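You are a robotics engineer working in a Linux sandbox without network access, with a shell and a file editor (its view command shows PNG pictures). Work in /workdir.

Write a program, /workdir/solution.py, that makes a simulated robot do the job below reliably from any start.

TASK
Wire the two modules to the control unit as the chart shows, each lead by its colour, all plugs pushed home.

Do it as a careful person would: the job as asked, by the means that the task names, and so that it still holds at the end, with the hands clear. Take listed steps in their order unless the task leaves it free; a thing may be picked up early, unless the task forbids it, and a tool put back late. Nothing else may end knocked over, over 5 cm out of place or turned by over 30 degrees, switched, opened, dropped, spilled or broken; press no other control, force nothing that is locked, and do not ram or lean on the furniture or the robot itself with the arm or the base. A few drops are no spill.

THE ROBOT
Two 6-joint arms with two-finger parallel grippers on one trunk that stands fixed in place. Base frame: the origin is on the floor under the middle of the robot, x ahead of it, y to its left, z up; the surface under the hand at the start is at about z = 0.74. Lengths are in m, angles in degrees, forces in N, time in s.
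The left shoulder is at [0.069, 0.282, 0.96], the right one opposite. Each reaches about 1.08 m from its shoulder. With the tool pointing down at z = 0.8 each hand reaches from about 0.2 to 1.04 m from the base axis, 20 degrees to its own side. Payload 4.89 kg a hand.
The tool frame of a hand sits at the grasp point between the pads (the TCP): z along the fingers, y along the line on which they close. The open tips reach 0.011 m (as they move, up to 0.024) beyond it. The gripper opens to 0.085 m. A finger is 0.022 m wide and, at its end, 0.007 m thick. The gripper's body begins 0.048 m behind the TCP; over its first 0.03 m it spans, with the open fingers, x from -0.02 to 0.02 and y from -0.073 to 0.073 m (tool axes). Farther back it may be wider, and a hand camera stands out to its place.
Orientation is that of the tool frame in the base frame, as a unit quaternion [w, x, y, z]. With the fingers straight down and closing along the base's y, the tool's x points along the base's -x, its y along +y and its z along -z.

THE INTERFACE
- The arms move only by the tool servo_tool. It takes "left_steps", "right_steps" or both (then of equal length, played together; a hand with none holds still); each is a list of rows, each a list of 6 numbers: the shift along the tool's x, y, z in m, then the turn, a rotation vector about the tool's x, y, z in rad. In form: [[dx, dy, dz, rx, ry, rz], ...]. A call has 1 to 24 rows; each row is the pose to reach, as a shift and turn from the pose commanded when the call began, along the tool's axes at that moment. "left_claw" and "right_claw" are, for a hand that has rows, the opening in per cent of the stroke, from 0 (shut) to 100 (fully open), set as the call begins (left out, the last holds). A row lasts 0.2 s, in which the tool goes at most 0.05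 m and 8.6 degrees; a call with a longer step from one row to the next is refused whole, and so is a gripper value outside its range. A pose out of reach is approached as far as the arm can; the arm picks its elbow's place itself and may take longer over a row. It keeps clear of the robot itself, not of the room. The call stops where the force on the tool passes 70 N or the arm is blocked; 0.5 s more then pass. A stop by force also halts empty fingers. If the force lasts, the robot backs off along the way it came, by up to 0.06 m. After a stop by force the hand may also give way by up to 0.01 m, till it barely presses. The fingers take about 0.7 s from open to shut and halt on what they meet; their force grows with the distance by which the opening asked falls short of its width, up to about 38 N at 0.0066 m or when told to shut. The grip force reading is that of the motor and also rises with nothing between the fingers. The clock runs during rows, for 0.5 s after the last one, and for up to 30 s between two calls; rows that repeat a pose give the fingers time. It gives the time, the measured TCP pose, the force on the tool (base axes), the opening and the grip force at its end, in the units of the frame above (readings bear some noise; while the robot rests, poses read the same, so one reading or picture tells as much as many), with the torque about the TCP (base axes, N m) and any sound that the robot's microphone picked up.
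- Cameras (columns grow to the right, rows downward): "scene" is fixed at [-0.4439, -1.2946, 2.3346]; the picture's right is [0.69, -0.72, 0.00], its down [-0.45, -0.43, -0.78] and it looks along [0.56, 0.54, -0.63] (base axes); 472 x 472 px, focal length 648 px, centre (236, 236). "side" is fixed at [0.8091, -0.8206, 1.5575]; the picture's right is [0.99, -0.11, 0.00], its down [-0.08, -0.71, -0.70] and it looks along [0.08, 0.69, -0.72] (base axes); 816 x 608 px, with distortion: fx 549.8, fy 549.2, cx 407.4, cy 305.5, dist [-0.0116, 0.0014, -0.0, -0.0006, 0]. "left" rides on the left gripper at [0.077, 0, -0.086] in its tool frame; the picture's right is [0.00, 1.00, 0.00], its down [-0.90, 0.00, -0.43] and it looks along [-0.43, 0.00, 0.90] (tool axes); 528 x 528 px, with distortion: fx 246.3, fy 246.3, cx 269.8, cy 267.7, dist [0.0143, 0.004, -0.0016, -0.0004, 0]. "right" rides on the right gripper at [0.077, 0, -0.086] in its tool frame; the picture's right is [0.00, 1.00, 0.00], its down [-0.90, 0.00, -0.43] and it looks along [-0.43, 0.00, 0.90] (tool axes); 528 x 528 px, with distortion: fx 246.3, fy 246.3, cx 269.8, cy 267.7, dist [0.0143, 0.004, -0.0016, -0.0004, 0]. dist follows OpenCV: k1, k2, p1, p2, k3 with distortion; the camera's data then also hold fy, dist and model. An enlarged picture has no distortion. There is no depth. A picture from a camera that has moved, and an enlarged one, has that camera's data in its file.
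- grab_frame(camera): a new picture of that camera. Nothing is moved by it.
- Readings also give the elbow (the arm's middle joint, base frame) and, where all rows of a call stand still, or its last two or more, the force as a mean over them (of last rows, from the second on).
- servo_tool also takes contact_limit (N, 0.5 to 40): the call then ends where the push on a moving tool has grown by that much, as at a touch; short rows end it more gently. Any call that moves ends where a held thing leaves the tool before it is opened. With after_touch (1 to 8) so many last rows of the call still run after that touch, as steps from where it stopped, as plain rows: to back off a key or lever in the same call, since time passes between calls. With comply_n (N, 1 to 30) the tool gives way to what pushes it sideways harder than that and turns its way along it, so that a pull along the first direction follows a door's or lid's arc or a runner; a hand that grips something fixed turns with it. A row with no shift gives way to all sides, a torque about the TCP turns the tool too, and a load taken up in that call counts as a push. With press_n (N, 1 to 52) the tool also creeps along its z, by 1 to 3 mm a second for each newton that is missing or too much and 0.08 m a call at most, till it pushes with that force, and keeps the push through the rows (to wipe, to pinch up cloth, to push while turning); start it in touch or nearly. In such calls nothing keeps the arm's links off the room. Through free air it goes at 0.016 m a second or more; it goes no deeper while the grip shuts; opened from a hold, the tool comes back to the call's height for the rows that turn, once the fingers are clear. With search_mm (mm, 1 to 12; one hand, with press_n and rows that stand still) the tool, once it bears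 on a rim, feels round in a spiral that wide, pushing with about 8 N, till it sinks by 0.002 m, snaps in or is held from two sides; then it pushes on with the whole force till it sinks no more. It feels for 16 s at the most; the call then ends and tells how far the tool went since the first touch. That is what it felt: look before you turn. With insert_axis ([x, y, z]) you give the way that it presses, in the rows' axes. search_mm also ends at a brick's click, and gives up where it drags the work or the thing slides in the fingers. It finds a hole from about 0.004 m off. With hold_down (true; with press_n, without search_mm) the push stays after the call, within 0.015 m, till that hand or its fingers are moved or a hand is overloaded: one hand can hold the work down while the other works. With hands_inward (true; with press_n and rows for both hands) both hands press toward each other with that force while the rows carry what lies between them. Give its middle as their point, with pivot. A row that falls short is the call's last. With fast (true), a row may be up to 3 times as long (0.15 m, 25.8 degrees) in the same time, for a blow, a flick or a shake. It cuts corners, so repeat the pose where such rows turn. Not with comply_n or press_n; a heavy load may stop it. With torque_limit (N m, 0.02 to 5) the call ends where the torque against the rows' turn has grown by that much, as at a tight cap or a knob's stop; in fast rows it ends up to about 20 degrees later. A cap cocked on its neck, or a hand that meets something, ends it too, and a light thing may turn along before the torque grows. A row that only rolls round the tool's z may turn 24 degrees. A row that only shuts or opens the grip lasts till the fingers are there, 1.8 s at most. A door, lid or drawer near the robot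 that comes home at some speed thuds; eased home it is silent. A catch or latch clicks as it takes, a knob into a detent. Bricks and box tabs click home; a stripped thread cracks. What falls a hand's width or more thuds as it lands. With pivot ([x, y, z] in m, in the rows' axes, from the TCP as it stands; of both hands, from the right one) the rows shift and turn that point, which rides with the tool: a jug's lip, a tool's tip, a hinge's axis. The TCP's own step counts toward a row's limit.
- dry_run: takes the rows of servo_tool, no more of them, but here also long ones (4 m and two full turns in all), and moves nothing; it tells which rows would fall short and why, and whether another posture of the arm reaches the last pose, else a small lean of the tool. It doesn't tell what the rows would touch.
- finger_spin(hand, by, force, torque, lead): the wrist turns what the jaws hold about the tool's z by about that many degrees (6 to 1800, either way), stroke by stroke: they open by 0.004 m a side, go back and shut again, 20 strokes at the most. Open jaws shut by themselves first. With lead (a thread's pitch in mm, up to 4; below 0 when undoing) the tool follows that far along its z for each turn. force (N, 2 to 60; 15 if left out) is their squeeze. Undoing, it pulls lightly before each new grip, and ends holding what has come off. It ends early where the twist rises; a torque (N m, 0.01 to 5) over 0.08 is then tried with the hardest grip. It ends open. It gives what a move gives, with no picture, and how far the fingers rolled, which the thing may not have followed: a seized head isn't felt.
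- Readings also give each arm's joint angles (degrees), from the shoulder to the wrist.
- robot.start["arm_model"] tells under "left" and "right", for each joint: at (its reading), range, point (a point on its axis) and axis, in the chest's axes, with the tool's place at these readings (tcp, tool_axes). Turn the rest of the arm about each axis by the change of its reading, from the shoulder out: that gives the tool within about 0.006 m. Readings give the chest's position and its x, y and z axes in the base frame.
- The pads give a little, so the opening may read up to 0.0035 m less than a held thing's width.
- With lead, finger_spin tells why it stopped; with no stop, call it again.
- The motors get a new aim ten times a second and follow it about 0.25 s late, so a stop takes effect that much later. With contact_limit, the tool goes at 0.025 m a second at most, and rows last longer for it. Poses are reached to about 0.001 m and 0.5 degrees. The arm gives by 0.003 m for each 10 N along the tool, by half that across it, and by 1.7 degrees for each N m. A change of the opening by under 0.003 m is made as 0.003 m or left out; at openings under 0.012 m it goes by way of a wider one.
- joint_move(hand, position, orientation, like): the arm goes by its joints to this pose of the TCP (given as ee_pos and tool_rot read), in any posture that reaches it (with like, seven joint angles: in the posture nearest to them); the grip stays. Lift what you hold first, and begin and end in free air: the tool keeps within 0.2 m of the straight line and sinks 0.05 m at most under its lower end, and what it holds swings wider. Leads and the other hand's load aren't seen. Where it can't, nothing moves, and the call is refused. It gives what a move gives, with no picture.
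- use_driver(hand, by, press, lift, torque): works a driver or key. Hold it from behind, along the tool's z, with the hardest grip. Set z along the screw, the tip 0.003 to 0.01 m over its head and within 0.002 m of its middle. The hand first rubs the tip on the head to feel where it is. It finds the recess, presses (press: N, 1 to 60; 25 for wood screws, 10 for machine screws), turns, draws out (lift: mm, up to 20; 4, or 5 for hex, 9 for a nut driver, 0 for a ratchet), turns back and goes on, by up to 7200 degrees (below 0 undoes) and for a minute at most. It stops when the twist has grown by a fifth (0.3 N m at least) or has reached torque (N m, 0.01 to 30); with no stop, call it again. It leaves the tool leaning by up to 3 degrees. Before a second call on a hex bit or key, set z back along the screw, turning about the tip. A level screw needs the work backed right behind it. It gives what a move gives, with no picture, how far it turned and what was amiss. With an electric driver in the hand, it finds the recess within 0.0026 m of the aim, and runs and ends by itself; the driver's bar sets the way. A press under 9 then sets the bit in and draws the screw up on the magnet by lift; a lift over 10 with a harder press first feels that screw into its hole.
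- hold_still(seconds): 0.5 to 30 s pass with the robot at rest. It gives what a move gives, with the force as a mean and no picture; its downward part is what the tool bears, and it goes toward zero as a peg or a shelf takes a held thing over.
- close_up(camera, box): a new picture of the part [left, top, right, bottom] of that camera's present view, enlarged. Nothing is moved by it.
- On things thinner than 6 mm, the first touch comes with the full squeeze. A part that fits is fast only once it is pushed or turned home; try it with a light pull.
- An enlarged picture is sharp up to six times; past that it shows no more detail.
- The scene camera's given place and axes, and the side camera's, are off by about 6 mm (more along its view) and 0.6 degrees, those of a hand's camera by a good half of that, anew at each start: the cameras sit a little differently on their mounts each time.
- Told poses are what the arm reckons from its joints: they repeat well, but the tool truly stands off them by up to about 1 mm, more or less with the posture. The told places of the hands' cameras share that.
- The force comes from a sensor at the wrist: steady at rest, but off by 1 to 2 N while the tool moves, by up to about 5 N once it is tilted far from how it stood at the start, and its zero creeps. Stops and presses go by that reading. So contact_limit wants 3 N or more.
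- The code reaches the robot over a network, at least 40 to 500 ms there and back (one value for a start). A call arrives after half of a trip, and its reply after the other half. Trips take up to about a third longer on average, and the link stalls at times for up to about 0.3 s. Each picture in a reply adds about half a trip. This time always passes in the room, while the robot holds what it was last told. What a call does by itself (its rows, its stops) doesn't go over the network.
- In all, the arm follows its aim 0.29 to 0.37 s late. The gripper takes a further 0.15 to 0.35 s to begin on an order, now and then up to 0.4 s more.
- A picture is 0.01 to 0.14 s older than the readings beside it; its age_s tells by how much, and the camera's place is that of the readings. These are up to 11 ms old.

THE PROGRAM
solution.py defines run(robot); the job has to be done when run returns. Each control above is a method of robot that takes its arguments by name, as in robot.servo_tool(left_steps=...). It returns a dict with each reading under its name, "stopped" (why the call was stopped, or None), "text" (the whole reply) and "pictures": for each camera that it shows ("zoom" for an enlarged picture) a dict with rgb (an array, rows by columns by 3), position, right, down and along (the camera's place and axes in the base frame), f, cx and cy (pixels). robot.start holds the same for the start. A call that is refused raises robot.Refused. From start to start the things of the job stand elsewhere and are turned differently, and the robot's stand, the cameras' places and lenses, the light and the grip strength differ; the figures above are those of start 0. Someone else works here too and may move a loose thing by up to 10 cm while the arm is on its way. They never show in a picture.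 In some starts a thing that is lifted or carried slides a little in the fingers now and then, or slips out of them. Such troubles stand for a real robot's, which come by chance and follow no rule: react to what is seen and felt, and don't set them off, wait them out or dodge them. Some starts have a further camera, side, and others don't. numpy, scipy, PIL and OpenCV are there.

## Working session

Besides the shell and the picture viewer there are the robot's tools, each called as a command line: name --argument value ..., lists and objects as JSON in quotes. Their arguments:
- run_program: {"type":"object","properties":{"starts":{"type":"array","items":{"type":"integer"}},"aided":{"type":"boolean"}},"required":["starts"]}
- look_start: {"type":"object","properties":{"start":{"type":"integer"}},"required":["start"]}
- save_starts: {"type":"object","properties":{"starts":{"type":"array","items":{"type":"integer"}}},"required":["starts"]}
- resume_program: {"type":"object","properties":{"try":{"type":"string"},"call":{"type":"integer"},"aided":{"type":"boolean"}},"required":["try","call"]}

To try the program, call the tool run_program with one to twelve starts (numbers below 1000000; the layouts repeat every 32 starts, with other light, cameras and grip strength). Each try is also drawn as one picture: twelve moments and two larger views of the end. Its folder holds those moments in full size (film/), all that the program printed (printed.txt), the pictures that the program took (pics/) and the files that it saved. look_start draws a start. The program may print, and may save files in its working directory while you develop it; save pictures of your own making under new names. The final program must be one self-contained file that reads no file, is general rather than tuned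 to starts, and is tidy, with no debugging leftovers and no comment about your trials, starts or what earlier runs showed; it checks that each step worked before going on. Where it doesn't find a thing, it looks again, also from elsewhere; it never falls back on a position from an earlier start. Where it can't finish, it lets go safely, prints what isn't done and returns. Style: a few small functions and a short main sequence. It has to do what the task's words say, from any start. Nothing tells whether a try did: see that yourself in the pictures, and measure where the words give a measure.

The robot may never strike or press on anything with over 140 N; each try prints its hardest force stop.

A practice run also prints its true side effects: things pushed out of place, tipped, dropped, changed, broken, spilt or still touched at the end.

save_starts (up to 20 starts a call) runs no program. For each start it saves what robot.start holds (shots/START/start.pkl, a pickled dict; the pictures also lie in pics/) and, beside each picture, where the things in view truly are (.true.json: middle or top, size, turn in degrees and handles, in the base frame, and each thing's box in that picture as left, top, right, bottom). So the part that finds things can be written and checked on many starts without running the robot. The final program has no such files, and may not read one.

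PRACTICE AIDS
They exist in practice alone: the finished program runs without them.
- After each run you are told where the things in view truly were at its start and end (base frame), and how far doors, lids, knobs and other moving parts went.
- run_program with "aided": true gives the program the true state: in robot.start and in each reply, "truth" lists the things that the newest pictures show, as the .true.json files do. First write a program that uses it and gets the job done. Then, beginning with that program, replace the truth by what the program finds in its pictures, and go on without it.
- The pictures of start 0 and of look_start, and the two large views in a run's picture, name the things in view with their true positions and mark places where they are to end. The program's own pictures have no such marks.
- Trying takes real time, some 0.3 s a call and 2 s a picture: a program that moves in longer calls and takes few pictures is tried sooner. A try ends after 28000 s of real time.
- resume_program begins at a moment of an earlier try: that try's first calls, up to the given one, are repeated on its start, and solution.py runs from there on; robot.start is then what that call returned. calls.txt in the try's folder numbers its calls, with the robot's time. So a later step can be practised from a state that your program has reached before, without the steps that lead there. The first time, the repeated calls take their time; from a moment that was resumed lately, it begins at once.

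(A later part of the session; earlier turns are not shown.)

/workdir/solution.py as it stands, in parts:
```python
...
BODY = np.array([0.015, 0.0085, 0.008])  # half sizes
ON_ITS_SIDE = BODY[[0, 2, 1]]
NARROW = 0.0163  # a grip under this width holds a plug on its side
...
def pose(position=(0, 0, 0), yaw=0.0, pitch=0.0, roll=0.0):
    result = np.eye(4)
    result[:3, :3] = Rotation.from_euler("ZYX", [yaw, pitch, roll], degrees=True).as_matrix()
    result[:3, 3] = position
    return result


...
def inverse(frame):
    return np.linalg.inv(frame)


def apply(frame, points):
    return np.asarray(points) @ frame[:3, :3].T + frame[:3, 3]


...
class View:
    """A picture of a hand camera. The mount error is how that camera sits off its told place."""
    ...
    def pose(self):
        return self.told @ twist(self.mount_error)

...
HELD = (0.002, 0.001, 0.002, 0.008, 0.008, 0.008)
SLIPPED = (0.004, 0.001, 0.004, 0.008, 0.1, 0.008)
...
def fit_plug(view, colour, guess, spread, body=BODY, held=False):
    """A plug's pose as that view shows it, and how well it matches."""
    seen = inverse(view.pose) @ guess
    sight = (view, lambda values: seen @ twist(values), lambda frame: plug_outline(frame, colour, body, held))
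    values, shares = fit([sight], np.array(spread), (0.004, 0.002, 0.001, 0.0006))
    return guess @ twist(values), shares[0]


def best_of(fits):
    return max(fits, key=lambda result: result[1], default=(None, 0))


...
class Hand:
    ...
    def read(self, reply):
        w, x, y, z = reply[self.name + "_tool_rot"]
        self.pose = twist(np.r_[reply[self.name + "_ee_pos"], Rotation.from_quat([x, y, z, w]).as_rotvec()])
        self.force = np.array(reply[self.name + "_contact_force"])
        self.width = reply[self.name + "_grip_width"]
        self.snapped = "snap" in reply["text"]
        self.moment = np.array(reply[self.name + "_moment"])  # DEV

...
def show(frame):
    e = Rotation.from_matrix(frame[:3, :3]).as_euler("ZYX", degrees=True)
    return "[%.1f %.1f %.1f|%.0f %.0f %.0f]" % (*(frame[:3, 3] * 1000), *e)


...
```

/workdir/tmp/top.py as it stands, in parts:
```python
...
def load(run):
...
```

View /workdir/tmp/m.png

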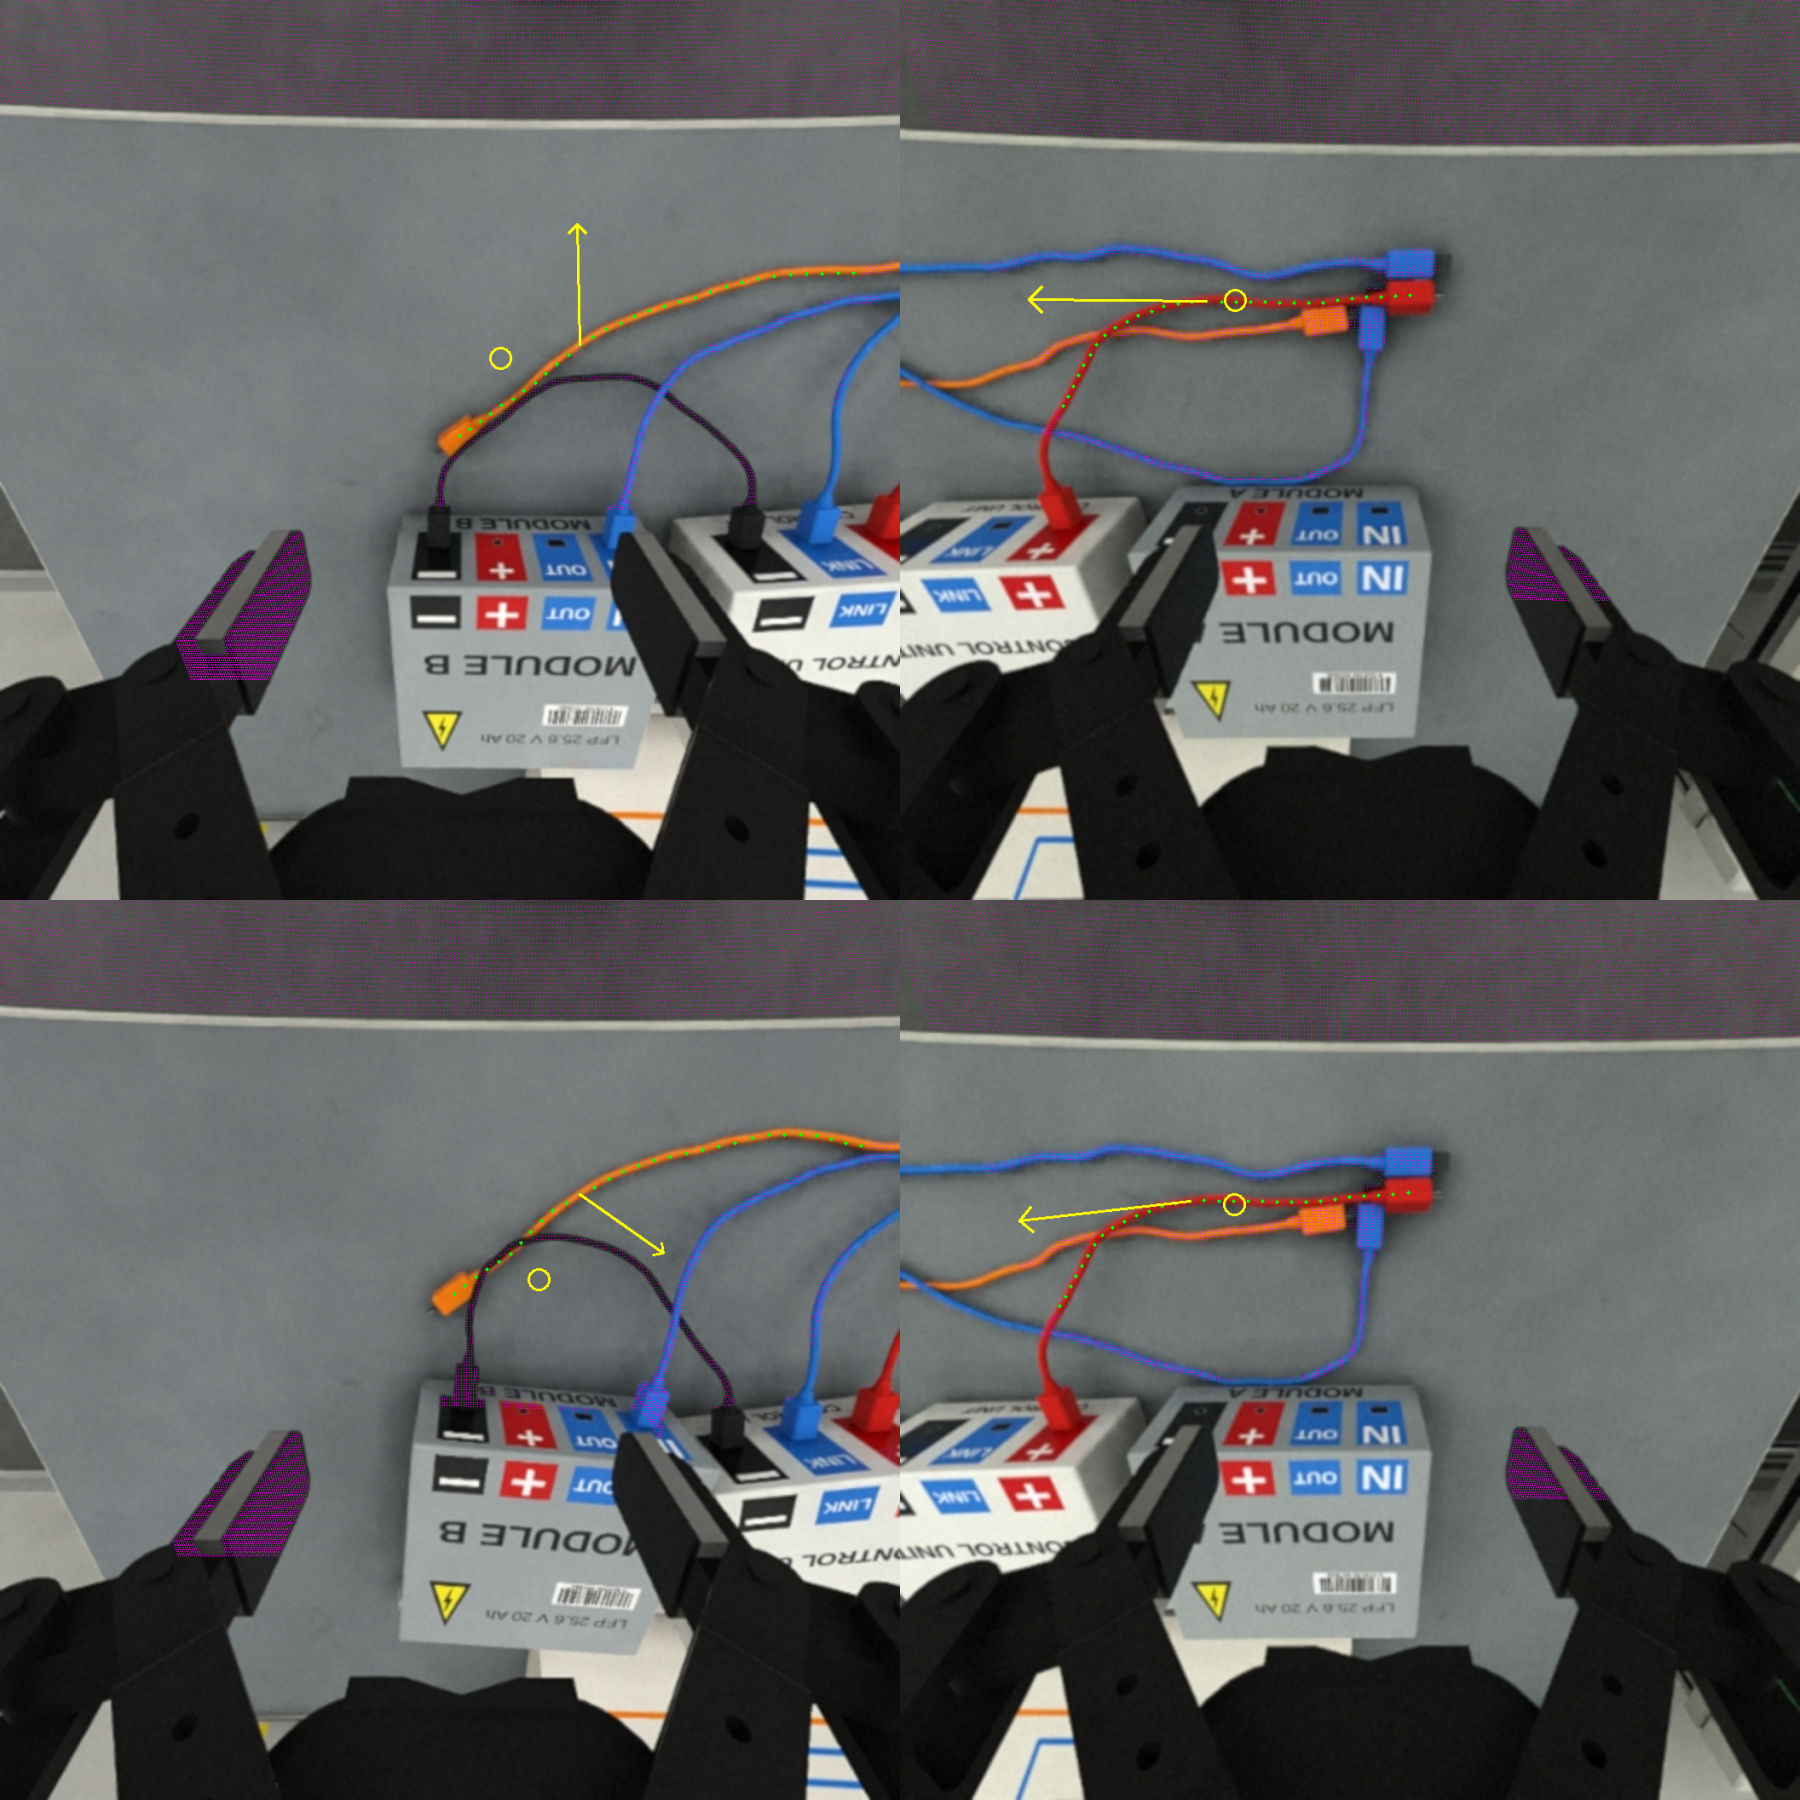

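```bash
cd /workdir; cat > tmp/holdall.py <<'E'
import sys,pickle,glob,re;sys.path.insert(0,'/workdir')
import solution
from solution import *
from multiprocessing import Pool
def V(d): return View(d['lens'],d['error'],d['gripper'])
def err(frame,tr):
    things=[t for t in tr or [] if 'plug' in t['name']]
    if not things: return None
    t=min(things,key=lambda t:np.linalg.norm(t['centre']-frame[:3,3]))
    c=apply(inverse(frame),t['centre'])-[0.0015*('blue' in t['name']),0,0]
    pitch=-np.degrees(np.arcsin(frame[2,0]))
    return np.r_[c*1000,t.get('tilt') or 0,pitch]
def one(f):
    run=f.split('/kept')[0]; n=int(f[-7:-4])
    m=re.search(r'#%d +hold.*width ([\d.]+)'%n,open(run+'/log.txt').read())
    if not m: return None
    w=float(m.group(1))
    (v,colour,expected,hp),tr=pickle.load(open(f,'rb')); view=V(v)
    body=ON_ITS_SIDE if w<NARROW else BODY
    p,sh=fit_plug(view,colour,expected,HELD,body,held=True)
    if sh>=0.8: return f,colour,w,sh,err(p,tr),None,None,None
    p2,sh2=best_of([fit_plug(view,colour,expected@pose((x,0,z),pitch=pitch),SLIPPED,body,held=True) for x,z,pitch in [(0,0,0),*product((-0.004,0.004),(-0.004,0.002),(-10,10))]])
    return f,colour,w,sh,err(p,tr),sh2,err(p2,tr),show(inverse(p)@p2)
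if __name__=='__main__':
    fs=sorted(glob.glob('runs/01[1-9]_*/kept/hold_*.pkl')); print(len(fs))
    with Pool(2) as P: r=[x for x in P.map(one,fs) if x]
    pickle.dump(r,open('tmp/holdall.pkl','wb'))
E
time OMP_NUM_THREADS=1 python3 tmp/holdall.py
python3 - <<'E'
import pickle,numpy as np
r=pickle.load(open('/workdir/tmp/holdall.pkl','rb'))
print(len(r),sum(x[5] is not None for x in r))
for f,c,w,sh,e,sh2,e2,d in r:
    if sh2 is not None and e is not None and (sh2-sh>0.03 or w<0.0163 or np.abs(e[1:3]).max()>1.8):
        print(f[5:-4].replace('/kept/hold',''),c,w,round(sh,2),np.round(e,1),'|',round(sh2,2),np.round(e2,1),d)
E
```

```text
372
372 329
011_start10_176 black 0.0172 0.64 [-3.4  1.2  2.4 86.   0.4] | 0.69 [ 4.5  0.9 -3.  86.   8.3] [-7.5 0.3 6.0|-0 8 -0]
011_start10_203 orange 0.0172 0.75 [-0.1  0.6 -1.9 90.  -0.1] | 0.81 [-0.9  0.6 -1.2 90.  -1. ] [0.7 -0.0 -0.7|-0 -1 -0]
011_start10_243 blue 0.0172 0.67 [-3.5  1.6  1.9 86.  -0.2] | 0.72 [-0.2  1.7 -0.8 86.   3.7] [-3.3 -0.1 2.8|0 4 0]
011_start10_262 blue 0.0172 0.58 [ 0.3 -0.3 -0.6 90.  -0.4] | 0.83 [-2.  -0.5  1.4 90.  -3.7] [2.3 0.2 -2.0|0 -3 0]
011_start10_309 blue 0.0172 0.69 [-0.3  1.  -1.2 90.   0. ] | 0.81 [-2.3  0.7  0.7 90.  -3.1] [2.1 0.3 -1.9|-0 -3 0]
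011_start11_082 red 0.0173 0.69 [ 0.1 -0.1 -1.  90.  -0.5] | 0.75 [-1.4 -0.1  0.4 90.  -2.8] [1.6 -0.0 -1.4|-0 -2 0]
011_start11_106 red 0.0167 0.67 [ 1.1  0.3 -2.1 92.  -0.5] | 0.72 [-0.2  0.3 -1.  92.  -2.6] [1.2 -0.0 -1.1|0 -2 0]
011_start11_178 black 0.0177 0.5 [-1.7  0.4  0.5 87.   0.1] | 0.56 [ 5.2 -0.2 -4.4 87.   8.9] [-6.2 0.6 5.6|-0 9 0]
011_start11_202 orange 0.0173 0.67 [-0.2 -0.5 -1.6 90.  -0.2] | 0.72 [-0.6 -0.5 -1.3 90.  -0.7] [0.3 -0.0 -0.3|0 -0 0]
011_start11_287 blue 0.0173 0.67 [ 0.2 -0.4 -1.1 90.   0.3] | 0.72 [-1.9 -0.2  0.7 90.  -2.5] [2.1 -0.2 -1.8|-0 -3 -0]
011_start11_331 blue 0.0173 0.78 [ 0.3 -0.2 -1.9 90.   0.3] | 0.78 [ 0.6 -0.2 -2.1 90.   0.8] [-0.3 -0.0 0.2|-0 0 0]
011_start12_081 red 0.0171 0.72 [-1.1  0.7 -0.5 90.  -0.1] | 0.78 [-2.5  0.8  0.7 90.  -1.9] [1.4 -0.1 -1.1|-0 -2 0]
011_start12_106 red 0.0168 0.78 [-2.5  0.4  0.5 87.   0.8] | 0.86 [-1.2  0.3 -0.5 87.   2.4] [-1.3 0.1 1.0|0 2 0]
011_start12_145 black 0.0171 0.64 [ 2.2  1.1 -3.3 93.  -0.6] | 0.78 [ 0.3  0.8 -1.7 93.  -3.5] [1.8 0.3 -1.6|0 -3 -0]
011_start12_194 orange 0.0168 0.72 [ 0.6  0.6 -1.5 92.  -0.6] | 0.78 [-0.7  0.7 -0.4 92.  -2.4] [1.3 -0.0 -1.1|0 -2 0]
011_start12_284 blue 0.0171 0.64 [ 1.7  1.1 -2.5 93.  -0.8] | 0.81 [-2.4  0.5  1.2 93.  -7.3] [4.2 0.5 -3.6|0 -7 0]
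011_start12_330 orange 0.0171 0.78 [-0.3  1.  -1.5 90.  -0.1] | 0.83 [-1.7  0.8 -0.3 90.  -1.8] [1.3 0.2 -1.1|0 -2 0]
011_start13_109 red 0.0167 0.69 [-1.3 -1.2 -1.1 89.   0.1] | 0.75 [-4.8 -1.   2.4 89.  -5. ] [3.7 -0.2 -3.1|0 -5 -0]
011_start13_276 blue 0.017 0.64 [ 1.8  0.8 -2.9 95.  -0.6] | 0.83 [ 0.1  0.6 -1.4 95.  -4.1] [1.6 0.2 -1.6|1 -3 0]
011_start14_214 orange 0.0171 0.67 [-1.   0.2 -0.8 90.   0.1] | 0.72 [-2.4  0.3  0.4 90.  -1.8] [1.4 -0.2 -1.2|-0 -2 -0]
011_start14_356 blue 0.0171 0.75 [-1.4 -0.7 -0.3 88.   0.4] | 0.81 [-0.5 -0.6 -1.  88.   1.8] [-0.9 -0.1 0.8|-0 1 -0]
011_start15_084 red 0.0173 0.67 [-1.2 -1.6 -0.6 90.   0.2] | 0.72 [-5.  -1.4  3.  90.  -5.2] [4.0 -0.2 -3.2|-0 -5 0]
011_start15_128 red 0.0173 0.08 [10.8 -0.1  0.9 90.  -0.1] | 0.67 [-1.2 -1.6 -0.2 90.  -0.3] [12.0 1.5 1.1|-0 -0 -0]
011_start15_130 red 0.0173 0.67 [-1.6 -1.8 -1.1 89.   0.1] | 0.67 [-2.  -1.8 -0.8 89.  -0.3] [0.3 -0.0 -0.2|-0 -0 -0]
011_start15_196 black 0.0173 0.61 [-3.9  0.7  1.5 86.   0.5] | 0.69 [-1.2  0.8 -0.8 86.   3.7] [-2.6 -0.1 2.3|-0 3 -0]
011_start15_263 blue 0.0169 0.69 [ 1.6  1.2 -3.  93.  -0.2] | 0.81 [-0.6  1.  -1.1 93.  -3.8] [2.2 0.2 -2.0|0 -4 -0]
011_start15_314 blue 0.0169 0.67 [ 1.8  0.7 -2.6 93.  -0.6] | 0.72 [ 0.4  0.6 -1.4 93.  -2.9] [1.3 0.1 -1.2|0 -2 0]
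011_start15_332 blue 0.0169 0.58 [ 1.5 -1.7 -3.2 94.  -0.7] | 0.83 [-0.8 -1.4 -1.3 94.  -4.1] [2.3 -0.2 -1.9|-0 -3 0]
011_start33_069 red 0.0172 0.69 [ 1.1  0.2 -2.4 93.  -1. ] | 0.69 [ 0.1  0.3 -1.5 93.  -2.8] [1.0 -0.0 -0.9|-0 -2 -0]
011_start33_093 red 0.0179 0.28 [ 1.1 -0.2 -2.1 91.   0.2] | 0.33 [  1.2   0.5  -0.8  91.  -17.8] [-0.2 -0.7 -1.7|-0 -18 0]
011_start33_247 blue 0.0172 0.69 [-2.8  1.   1.3 86.   0.2] | 0.75 [ 0.1  0.8 -1.  86.   3.4] [-2.8 0.2 2.3|0 3 -0]
011_start4_197 orange 0.017 0.78 [ 0.1  0.  -1.6 90.   0.2] | 0.83 [-0.6 -0.  -1.  90.  -0.6] [0.6 0.1 -0.6|0 -1 -0]
011_start4_320 orange 0.017 0.78 [ 0.1 -0.2 -1.5 90.  -0.2] | 0.83 [-0.2 -0.2 -1.2 90.  -0.6] [0.3 0.0 -0.2|-0 -0 -0]
011_start6_120 red 0.0168 0.72 [-1.9  0.4  0.3 86.   0.5] | 0.81 [ 0.2  0.6 -1.5 86.   3.3] [-2.1 -0.1 1.8|-0 3 -0]
011_start6_211 orange 0.0168 0.78 [ 1.  -0.1 -2.4 93.  -0.3] | 0.83 [-0.4 -0.1 -1.1 93.  -3. ] [1.3 0.0 -1.3|0 -3 0]
011_start6_254 blue 0.0172 0.67 [ 0.1  0.1 -1.3 89.   0.3] | 0.72 [-0.4 -0.  -0.8 89.  -0.4] [0.5 0.1 -0.5|0 -1 0]
011_start6_271 blue 0.0168 0.69 [ 0.8 -0.4 -2.5 92.  -0.4] | 0.75 [-0.3 -0.3 -1.6 92.  -2.4] [1.0 -0.0 -1.0|0 -2 0]
011_start6_344 orange 0.0172 0.72 [-0.2  0.4 -1.  90.   0.4] | 0.78 [ 0.1  0.4 -1.3 90.   0.9] [-0.3 0.0 0.3|-0 1 -0]
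011_start7_069 red 0.0172 0.69 [ 0.5  0.1 -1.2 90.  -0.2] | 0.75 [-0.8  0.2 -0.1 90.  -2. ] [1.2 -0.1 -1.1|0 -2 -0]
011_start7_216 black 0.0168 0.56 [-1.8  0.1  1.2 85.   0.3] | 0.72 [-1.1  0.1 -0.  85.   4.4] [-0.7 0.0 1.1|0 4 0]
011_start7_424 blue 0.0172 0.72 [ 0.9  0.1 -1.4 90.   0.2] | 0.78 [ 0.6  0.2 -1.2 90.  -0.2] [0.3 -0.1 -0.3|0 -0 0]
011_start8_082 red 0.0173 0.69 [-0.5 -1.1 -1.1 90.   0.1] | 0.78 [-1.2 -1.1 -0.5 90.  -0.8] [0.6 0.1 -0.5|0 -1 -0]
011_start8_192 orange 0.0173 0.69 [ 0.6 -0.8 -1.5 90.   0.2] | 0.75 [ 0.7 -0.8 -1.6 90.   0.4] [-0.1 0.0 0.1|0 0 -0]
011_start8_248 blue 0.0173 0.69 [ 0.7 -0.2 -1.8 90.   0.2] | 0.69 [ 0.9 -0.3 -2.  90.   0.5] [-0.2 0.0 0.2|0 0 0]
011_start8_326 blue 0.0173 0.75 [ 0.8 -0.4 -1.8 90.   0. ] | 0.75 [ 0.9 -0.4 -1.9 90.   0.2] [-0.1 0.0 0.1|0 0 0]
011_start8_350 orange 0.0168 0.67 [ 1.5 -0.2 -3.1 94.  -0.8] | 0.78 [-0.7 -0.3 -1.1 94.  -4.5] [2.2 0.1 -2.0|0 -4 -0]
011_start9_083 red 0.017 0.69 [ 0.4  1.6 -1.6 90.  -0. ] | 0.75 [-0.1  1.6 -1.2 90.  -0.8] [0.5 0.0 -0.4|-0 -1 -0]
011_start9_106 red 0.0167 0.67 [ 1.   1.3 -1.7 91.  -0.3] | 0.72 [-1.3  1.3  0.4 91.  -3.9] [2.3 -0.1 -2.1|-0 -4 -0]
012_start32_122 red 0.0168 0.56 [-0.1  0.2 -1.4 94.  -0.1] | 0.72 [ 0.1  0.3 -1.  94.  -3.9] [-0.2 -0.0 -0.4|-0 -4 -0]
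012_start32_210 black 0.0168 0.53 [-1.8  0.3  0.9 87.   0.5] | 0.61 [-0.1  0.4 -0.6 87.   2.9] [-1.6 -0.1 1.5|-0 2 -0]
012_start32_234 orange 0.0172 0.67 [ 0.  -0.2 -1.4 90.   0.1] | 0.72 [-4.  -0.2  2.6 90.  -5.9] [4.3 0.0 -3.6|0 -6 0]
012_start32_275 blue 0.0168 0.67 [ 0.7  0.4 -2.5 91.  -0.2] | 0.78 [-0.3  0.4 -1.6 91.  -1.9] [1.0 0.0 -0.9|0 -2 0]
012_start32_324 blue 0.0172 0.72 [ 1.   0.3 -2.5 92.  -0.7] | 0.83 [ 0.2  0.3 -1.8 92.  -2.3] [0.8 -0.0 -0.7|-0 -2 -0]
012_start34_093 red 0.0168 0.69 [-3.  -1.   1.2 86.   0.7] | 0.78 [-1.1 -1.  -0.4 86.   2.9] [-1.9 -0.0 1.5|0 2 -0]
012_start34_095 red 0.0168 0.69 [-3.3 -1.1  1.5 87.   0.1] | 0.81 [-1.4 -0.9 -0.1 87.   2.3] [-1.9 -0.2 1.5|-0 2 -0]
012_start34_135 red 0.0175 0.36 [-1.1 -1.1 -0.7 91.  -0.5] | 0.44 [  0.3  -0.5   0.2  91.  -17.7] [-1.4 -0.6 -1.0|-0 -17 0]
012_start34_200 black 0.0168 0.31 [-3.  -0.2  1.4 88.   0.2] | 0.39 [ -1.7  -0.2  -1.4  88.  -17.3] [-1.8 0.0 3.2|0 -17 -0]
012_start34_225 orange 0.0172 0.78 [ 0.2 -0.6 -0.2 90.  -0.2] | 0.83 [-0.1 -0.7  0.1 90.  -0.8] [0.3 0.0 -0.3|0 -1 0]
012_start34_317 blue 0.0168 0.58 [ 0.4 -0.3 -2.4 94.  -0.2] | 0.75 [ 0.8 -0.3 -2.3 94.  -3.7] [-0.5 0.0 -0.2|-0 -3 -0]
012_start35_110 red 0.0168 0.78 [-0.7 -0.9 -1.2 90.  -0.5] | 0.83 [-1.7 -1.  -0.4 90.  -1.7] [1.0 0.0 -0.8|0 -1 -0]
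012_start35_221 orange 0.0168 0.61 [ 0.7 -1.1 -2.4 93.  -0.7] | 0.81 [-1.6 -1.3 -0.3 93.  -4.1] [2.3 0.1 -2.0|-0 -3 -0]
012_start37_247 blue 0.0172 0.72 [-0.1  0.6 -0.8 90.   0.3] | 0.78 [-0.   0.6 -0.8 90.   0.4] [-0.1 0.0 0.1|0 0 -0]
012_start37_322 blue 0.0172 0.67 [-0.6 -0.3 -1.  90.  -0.1] | 0.75 [-2.8 -0.3  1.  90.  -3.4] [2.2 0.0 -1.9|0 -3 0]
012_start37_346 orange 0.0172 0.75 [ 0.1  0.4 -0.8 90.  -0. ] | 0.83 [-0.8  0.3 -0.1 90.  -1.1] [0.8 0.1 -0.7|0 -1 0]
012_start38_109 red 0.0169 0.67 [-0.4 -0.3 -1.1 90.  -0. ] | 0.72 [-2.6 -0.6  1.1 90.  -3.4] [2.2 0.3 -2.0|0 -3 0]
012_start38_146 red 0.0169 0.67 [-0.9  0.2 -0.3 88.   0.2] | 0.72 [-3.9 -0.   2.8 88.  -4.4] [3.2 0.2 -2.8|0 -5 0]
012_start38_274 blue 0.0173 0.69 [ 0.3  0.1 -1.  90.   0.3] | 0.75 [-0.3  0.  -0.5 90.  -0.5] [0.7 0.1 -0.5|0 -1 0]
012_start38_356 blue 0.0158 0.75 [ 0.2  0.3 -1.7 90.  -0.1] | 0.72 [ 0.3  0.3 -1.8 90.   0.1] [-0.1 0.0 0.1|0 0 -0]
012_start38_358 blue 0.0158 0.72 [-4.3 -0.8  4.  79.  -0.1] | 0.75 [ 0.5 -0.6 -1.8 79.  11.6] [-4.5 -0.2 6.2|-0 12 0]
012_start39_116 red 0.0168 0.78 [-2.7 -1.1  0.4 86.   0.8] | 0.83 [-0.6 -1.  -1.3 86.   3.5] [-2.1 -0.1 1.7|-0 3 -0]
012_start39_206 black 0.0168 0.56 [ 2.7 -0.1 -3.5 97.  -0.2] | 0.89 [-0.5  0.2 -0.3 97.  -6.5] [3.2 -0.4 -3.1|-0 -6 0]
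012_start39_292 blue 0.0168 0.67 [ 0.  -0.6 -1.3 90.   0.2] | 0.72 [-3.2 -0.8  1.9 90.  -4.8] [3.4 0.2 -3.0|0 -5 0]
012_start39_343 blue 0.0172 0.72 [ 0.3 -1.  -1.4 90.  -0.4] | 0.81 [-1.6 -1.2  0.3 90.  -3.2] [2.0 0.2 -1.7|0 -3 0]
012_start39_368 orange 0.0172 0.72 [ 0.5 -0.5 -1.1 90.   0.2] | 0.78 [-1.3 -0.4  0.6 90.  -2.6] [1.8 -0.1 -1.6|-0 -3 0]
012_start40_225 blue 0.0168 0.69 [-0.3 -0.5 -1.7 90.   0. ] | 0.75 [-0.3 -0.5 -1.6 90.  -0.1] [0.1 0.0 -0.1|0 -0 0]
012_start40_244 blue 0.0168 0.67 [ 1.7 -2.3 -2.6 94.  -0.6] | 0.78 [-0.3 -2.2 -0.9 94.  -3.9] [1.9 -0.1 -1.7|-0 -3 -0]
012_start40_293 blue 0.0168 0.72 [ 0.3 -1.6 -1.8 90.  -0. ] | 0.72 [ 0.6 -1.6 -2.  90.   0.3] [-0.2 0.0 0.2|0 0 0]
012_start41_089 red 0.0169 0.72 [-0.6  1.  -0.6 90.  -0.2] | 0.83 [-1.6  1.   0.4 90.  -1.8] [1.0 -0.1 -0.9|-0 -2 0]
012_start41_165 black 0.0169 0.67 [ 0.1 -0.1 -1.1 90.  -0.2] | 0.72 [ 0.  -0.1 -1.  90.  -0.4] [0.1 -0.0 -0.1|-0 -0 0]
012_start41_312 blue 0.0169 0.69 [ 0.5  0.7 -1.3 89.   0.5] | 0.75 [-1.5  0.9  0.5 89.  -2.6] [2.0 -0.2 -1.8|-0 -3 -0]
012_start41_360 blue 0.0169 0.69 [-0.5  0.2 -1.3 90.  -0.2] | 0.75 [-1.9  0.4 -0.1 90.  -2.2] [1.4 -0.2 -1.3|-0 -2 -0]
012_start43_104 red 0.0167 0.67 [ 0.2  1.9 -1.5 90.   0.1] | 0.72 [-4.1  1.9  2.6 90.  -6. ] [4.6 -0.1 -3.7|-0 -6 0]
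012_start43_128 red 0.0173 0.56 [ 0.6  1.6 -1.8 94.  -0.2] | 0.86 [-0.2  1.7 -0.6 94.  -4.6] [0.8 -0.0 -1.1|0 -4 0]
012_start43_218 orange 0.0167 0.69 [ 0.2  2.  -1.5 90.  -0. ] | 0.75 [-4.1  2.   2.6 90.  -6. ] [4.5 -0.0 -3.6|-0 -6 -0]
012_start43_258 blue 0.0167 0.72 [ 0.2 -0.4 -1.7 90.  -0.4] | 0.78 [-1.4 -0.4 -0.4 90.  -2.5] [1.6 -0.0 -1.3|-0 -2 0]
012_start43_275 blue 0.0167 0.67 [-0.   1.5 -0.9 90.   0.2] | 0.72 [-0.4  1.5 -0.5 90.  -0.3] [0.4 -0.0 -0.3|-0 -0 -0]
012_start43_322 blue 0.0167 0.69 [-0.1  2.1 -1.2 90.  -0.1] | 0.75 [-0.4  2.1 -1.  90.  -0.5] [0.3 -0.0 -0.2|0 -0 0]
012_start44_245 blue 0.0168 0.72 [ 0.2 -0.1 -1.2 90.  -0.4] | 0.83 [-0.5 -0.1 -0.6 90.  -1.6] [0.7 -0.0 -0.6|-0 -1 -0]
012_start45_132 red 0.0171 0.64 [-3.2  0.1  1.2 86.   0. ] | 0.69 [-0.3  0.2 -1.3 86.   3.6] [-2.8 -0.0 2.5|-0 4 -0]
012_start45_197 black 0.0177 0.47 [-1.6 -0.3  1.2 83.   0.2] | 0.69 [ 0.9 -0.4 -1.5 83.   7.7] [-2.3 0.1 2.8|-0 8 0]
012_start45_358 orange 0.0168 0.75 [-0.4 -0.2 -0.6 90.  -0.2] | 0.81 [-2.6 -0.2  1.4 90.  -3.3] [2.3 -0.0 -1.9|0 -3 -0]
012_start46_120 red 0.0168 0.61 [ 1.3 -1.1 -3.2 94.  -0.7] | 0.72 [-0.5 -0.8 -1.6 94.  -3.6] [1.8 -0.3 -1.6|-0 -3 -0]
012_start46_185 black 0.0168 0.67 [-1.5  2.1 -0.4 90.  -0.5] | 0.72 [ 5.5  1.6 -5.1 90.   6.7] [-6.3 0.6 5.3|-0 7 -1]
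012_start46_209 black 0.0172 0.58 [-4.3  2.2  2.7 85.   0.6] | 0.69 [-1.2  1.9 -0.1 85.   4.5] [-3.1 0.3 2.7|1 4 0]
012_start46_295 blue 0.0168 0.69 [ 0.3 -1.2 -1.2 90.   0.3] | 0.83 [-5.1 -0.6  4.7 90.  -9.5] [6.2 -0.5 -5.3|0 -10 -0]
012_start46_297 blue 0.0168 0.62 [-5.5 -0.4  5.3 80.   0. ] | 0.69 [-0.1 -0.9 -0.7 80.   9.8] [-5.2 0.5 6.3|-0 10 0]
012_start46_376 blue 0.0168 0.69 [ 2.2 -1.2 -2.7 93.  -0.8] | 0.78 [-0.  -1.  -0.9 93.  -4.4] [2.2 -0.2 -1.9|0 -4 0]
012_start46_413 orange 0.0168 0.69 [-0.6  1.8 -0.7 90.   0.1] | 0.75 [-5.   2.   3.8 90.  -6.4] [4.8 -0.2 -3.9|-0 -7 -0]
014_start35_108 red 0.0168 0.64 [ 0.1 -0.5 -0.9 90.  -0. ] | 0.72 [-2.3 -0.7  1.3 90.  -3.2] [2.5 0.2 -2.0|0 -3 -0]
014_start35_133 red 0.0168 0.67 [ 0.1 -0.5 -1.7 90.   0.2] | 0.72 [-3.1 -0.6  1.5 90.  -4.4] [3.4 0.1 -2.9|0 -5 0]
014_start35_172 black 0.0168 0.56 [ 1.8  0.1 -3.1 94.  -0.5] | 0.72 [-0.3 -0.1 -1.3 94.  -4. ] [2.0 0.2 -1.8|0 -3 0]
014_start35_267 blue 0.0172 0.67 [ 0.4 -0.4 -1.8 90.   0.2] | 0.72 [-1.3 -0.5 -0.4 90.  -2. ] [1.6 0.1 -1.4|0 -2 0]
014_start35_338 blue 0.0172 0.69 [ 0.6 -0.8 -1.4 90.  -0.2] | 0.81 [-1.7 -1.   0.5 90.  -3.2] [2.3 0.2 -1.9|0 -3 0]
014_start35_367 orange 0.0172 0.78 [-0.5 -0.3 -1.9 90.   0. ] | 0.83 [-0.9 -0.3 -1.6 90.  -0.6] [0.4 -0.0 -0.3|-0 -1 0]
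014_start65_073 red 0.0167 0.67 [ 1.1 -0.5 -1.8 92.  -0.4] | 0.72 [ 0.  -0.4 -0.7 92.  -2.4] [1.1 -0.1 -1.0|-0 -2 -0]
014_start65_098 red 0.0177 0.4 [ 5.  -1.1 -4.4 95.  -0.1] | 0.44 [ 0.3 -0.5 -1.5 95.  -4.6] [4.5 -0.6 -2.9|0 -4 -0]
014_start65_102 red 0.017 0.47 [ 5.7 -1.  -4.8 98.  -1.3] | 0.58 [ 0.3 -0.2 -1.2 98.  -7.7] [5.3 -0.8 -3.6|-1 -6 -0]
014_start65_189 orange 0.017 0.69 [ 1.7 -0.6 -2.3 93.  -0.7] | 0.81 [ 1.  -0.6 -1.7 93.  -1.9] [0.6 -0.0 -0.6|0 -1 0]
014_start65_236 blue 0.017 0.72 [-2.  -0.5  0.3 87.   0.6] | 0.83 [-0.2 -0.5 -1.1 87.   2.9] [-1.8 -0.0 1.5|-0 2 -0]
014_start65_253 blue 0.017 0.69 [-0.1 -0.2 -1.4 90.  -0. ] | 0.75 [-2.   0.2  0.4 90.  -3.1] [1.9 -0.3 -1.7|-0 -3 -0]
014_start65_310 blue 0.0167 0.72 [ 0.1 -0.9 -1.9 90.   0.2] | 0.72 [ 0.2 -0.9 -1.9 90.   0.3] [-0.0 0.0 0.0|0 0 0]
014_start67_108 red 0.0168 0.67 [-0.2  1.3 -0.6 90.   0.2] | 0.72 [-3.9  1.4  3.2 90.  -5.4] [4.0 -0.1 -3.4|-0 -6 0]
014_start67_335 blue 0.0171 0.75 [-0.5  0.6 -0.6 90.  -0.3] | 0.81 [-1.3  0.7  0.1 90.  -1.5] [0.9 -0.1 -0.7|0 -1 0]
014_start68_093 red 0.0167 0.67 [ 1.1 -1.9 -1.  91.  -0.2] | 0.69 [-3.9 -2.1  4.2 91.  -8.3] [5.6 0.2 -4.7|0 -8 0]
014_start68_269 blue 0.0173 0.67 [ 0.8 -1.6 -1.9 90.   0.2] | 0.69 [-2.6 -1.6  1.  90.  -4.3] [3.4 0.0 -2.8|0 -5 0]
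014_start68_323 blue 0.0167 0.67 [ 1.1 -0.9 -1.6 90.   0.2] | 0.72 [-3.4 -0.9  2.5 90.  -6.4] [4.8 0.0 -3.9|0 -7 -0]
014_start69_248 blue 0.0168 0.58 [ 2.   0.3 -3.2 94.  -0.6] | 0.72 [ 0.3  0.1 -1.8 94.  -3.2] [1.6 0.1 -1.5|0 -3 0]
014_start69_303 blue 0.0173 0.75 [-0.4  0.1 -1.  90.  -0.4] | 0.81 [-1.1  0.1 -0.5 90.  -1.4] [0.7 0.0 -0.6|0 -1 -0]
014_start70_108 red 0.0168 0.69 [-0.  -0.1 -1.2 90.  -0.3] | 0.83 [-2.2 -0.2  0.9 90.  -3.6] [2.2 0.2 -2.0|0 -3 -0]
014_start70_110 red 0.0168 0.78 [-2.4 -0.   1.2 86.   0. ] | 0.86 [-2.2 -0.   1.  86.   0.4] [-0.2 -0.0 0.2|0 0 0]
014_start70_135 red 0.0159 0.61 [-3.1  0.4  1.7 85.  -0. ] | 0.69 [ 0.4  0.7 -1.4 85.   4.7] [-3.4 -0.3 3.1|-0 5 -0]
014_start70_137 red 0.0159 0.56 [-3.6  0.3  3.9 77.   0.3] | 0.69 [ 0.3  0.2 -1.3 77.  12.8] [-3.6 0.1 5.2|-0 13 0]
014_start70_170 red 0.0168 0.33 [-3.   0.1 -1.  84.  -0.1] | 0.42 [-6.3  0.2  0.7 84.  -1.9] [3.4 -0.2 -1.4|0 -2 -0]
014_start70_271 orange 0.0171 0.75 [ 0.4 -0.3 -1.1 90.   0.2] | 0.83 [-0.2 -0.2 -0.6 90.  -0.7] [0.6 -0.1 -0.6|-0 -1 -0]
014_start70_317 blue 0.0171 0.56 [-0.7 -0.5 -1.3 97.  -0.2] | 0.75 [ 0.4 -0.6 -1.4 97.  -6.5] [-1.3 0.1 -0.1|-0 -6 -0]
014_start70_414 orange 0.0168 0.78 [-0.5  0.1 -1.6 90.  -0.2] | 0.83 [-1.9  0.2 -0.3 90.  -2.3] [1.5 -0.1 -1.2|-0 -2 -0]
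014_start72_073 red 0.0166 0.53 [-0.5  0.5 -1.5 94.   0. ] | 0.75 [-0.2  0.4 -1.1 94.  -4.5] [-0.3 0.1 -0.4|-0 -5 -0]
014_start72_188 orange 0.0173 0.72 [-0.1  1.  -1.6 90.  -0.2] | 0.83 [-1.5  0.9 -0.3 90.  -2.2] [1.3 0.1 -1.2|0 -2 -0]
014_start72_253 blue 0.0173 0.67 [-0.2  1.1 -1.2 90.  -0. ] | 0.81 [-2.6  1.   1.1 90.  -3.8] [2.5 0.1 -2.2|0 -4 0]
014_start72_296 blue 0.0166 0.72 [-1.4  0.3 -0.4 88.   0.1] | 0.78 [-0.7  0.3 -1.  88.   0.9] [-0.7 -0.1 0.6|-0 1 -0]
014_start72_312 blue 0.0173 0.69 [ 0.2  0.6 -0.7 90.  -0.4] | 0.81 [-1.7  0.4  1.2 90.  -3.6] [2.0 0.2 -1.8|0 -3 0]
014_start73_114 red 0.0181 0.31 [ 1.4 -0.  -3.  93.   0.1] | 0.39 [-1.  -0.3 -0.4 93.  -6.1] [2.3 0.2 -2.5|0 -6 -0]
014_start73_259 blue 0.0166 0.67 [ 0.2  1.8 -0.7 90.   0.2] | 0.72 [-0.2  1.8 -0.4 90.  -0.2] [0.3 0.0 -0.3|0 -0 0]
014_start73_276 blue 0.017 0.67 [ 0.2  0.3 -1.8 90.  -0.2] | 0.72 [-3.4  0.3  1.7 90.  -5.8] [3.7 0.1 -3.2|0 -6 0]
014_start73_314 blue 0.017 0.78 [-0.3  1.5 -0.8 90.  -0.2] | 0.83 [-1.3  1.5  0.1 90.  -1.5] [1.0 -0.0 -0.8|-0 -1 0]
014_start73_466 orange 0.0166 0.72 [ 0.3  1.6 -0.7 90.   0.2] | 0.81 [-0.1  1.6 -0.4 90.  -0.4] [0.5 0.0 -0.4|0 -1 -0]
014_start75_056 red 0.0168 0.72 [ 0.2 -0.9 -1.4 90.  -0.3] | 0.78 [-1.4 -0.7 -0.  90.  -2.5] [1.6 -0.1 -1.3|-0 -2 -0]
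014_start75_081 red 0.0175 0.42 [ 2.1  0.  -3.1 96.  -0.6] | 0.61 [ -2.6  -0.3   2.1  96.  -11.6] [5.1 0.3 -4.7|0 -11 -1]
014_start75_083 red 0.0175 0.75 [-2.3 -0.6  1.7 84.   0.3] | 0.81 [  0.3  -0.3   0.6  84.  -19.5] [-2.4 -0.3 1.1|1 -20 0]
014_start76_087 red 0.0166 0.67 [-0.  -2.1 -1.6 90.   0.2] | 0.67 [ 0.2 -2.1 -1.8 90.   0.4] [-0.2 -0.0 0.1|-0 0 -0]
014_start76_157 black 0.0166 0.61 [ 1.5  0.3 -2.4 93.  -0.5] | 0.78 [-0.1  0.  -1.1 93.  -3. ] [1.5 0.2 -1.4|0 -3 -0]
014_start76_205 orange 0.017 0.67 [-0.3 -2.1 -1.4 90.   0.2] | 0.72 [-4.3 -2.1  2.8 90.  -6. ] [4.3 0.0 -3.7|0 -6 0]
014_start76_252 blue 0.0166 0.44 [-1.1 -1.  -0.7 97.  -0. ] | 0.78 [ 0.4 -0.9 -0.9 97.  -7.3] [-1.6 -0.2 0.0|-0 -7 0]
014_start76_311 blue 0.0166 0.64 [ 1.5  0.1 -1.6 92.  -0.5] | 0.69 [-2.6 -0.3  2.5 92.  -8.1] [4.5 0.4 -4.0|0 -8 0]
014_start76_329 blue 0.0166 0.67 [ 0.9 -1.6 -1.4 90.   0.3] | 0.72 [-3.4 -1.6  2.8 90.  -6.3] [4.6 -0.0 -3.9|0 -7 -0]
014_start79_090 red 0.0168 0.72 [-0.2 -0.3 -0.9 90.  -0.3] | 0.78 [-1.8 -0.4  0.5 90.  -2.5] [1.6 0.1 -1.3|0 -2 0]
014_start79_165 black 0.016 0.72 [-2.  -1.6  0.6 86.   0.4] | 0.75 [-0.7 -1.5 -0.5 86.   2.5] [-1.3 -0.1 1.1|-0 2 -0]
014_start79_167 black 0.016 0.58 [-3.2 -1.2  2.7 78.   0.1] | 0.69 [-0.6 -1.2 -1.3 78.  11.3] [-2.4 0.1 3.8|-1 11 -0]
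014_start79_216 orange 0.0176 0.28 [ 0.6 -1.2 -1.8 92.   0.3] | 0.33 [ 3.  -0.4 -3.9 92.   6.2] [-2.1 -0.7 2.4|-0 6 -0]
014_start79_405 orange 0.0168 0.69 [ 0.  -1.2 -1.1 90.  -0.1] | 0.75 [-0.7 -1.2 -0.4 90.  -1.2] [0.7 0.0 -0.6|0 -1 -0]
014_start79_443 red 0.0168 0.67 [ 0.9 -0.1 -1.4 91.  -0.3] | 0.72 [-0.1 -0.1 -0.5 91.  -1.7] [0.9 0.0 -0.8|0 -1 -0]
real	1m1.456s
user	1m57.302s
sys	0m0.417s
```

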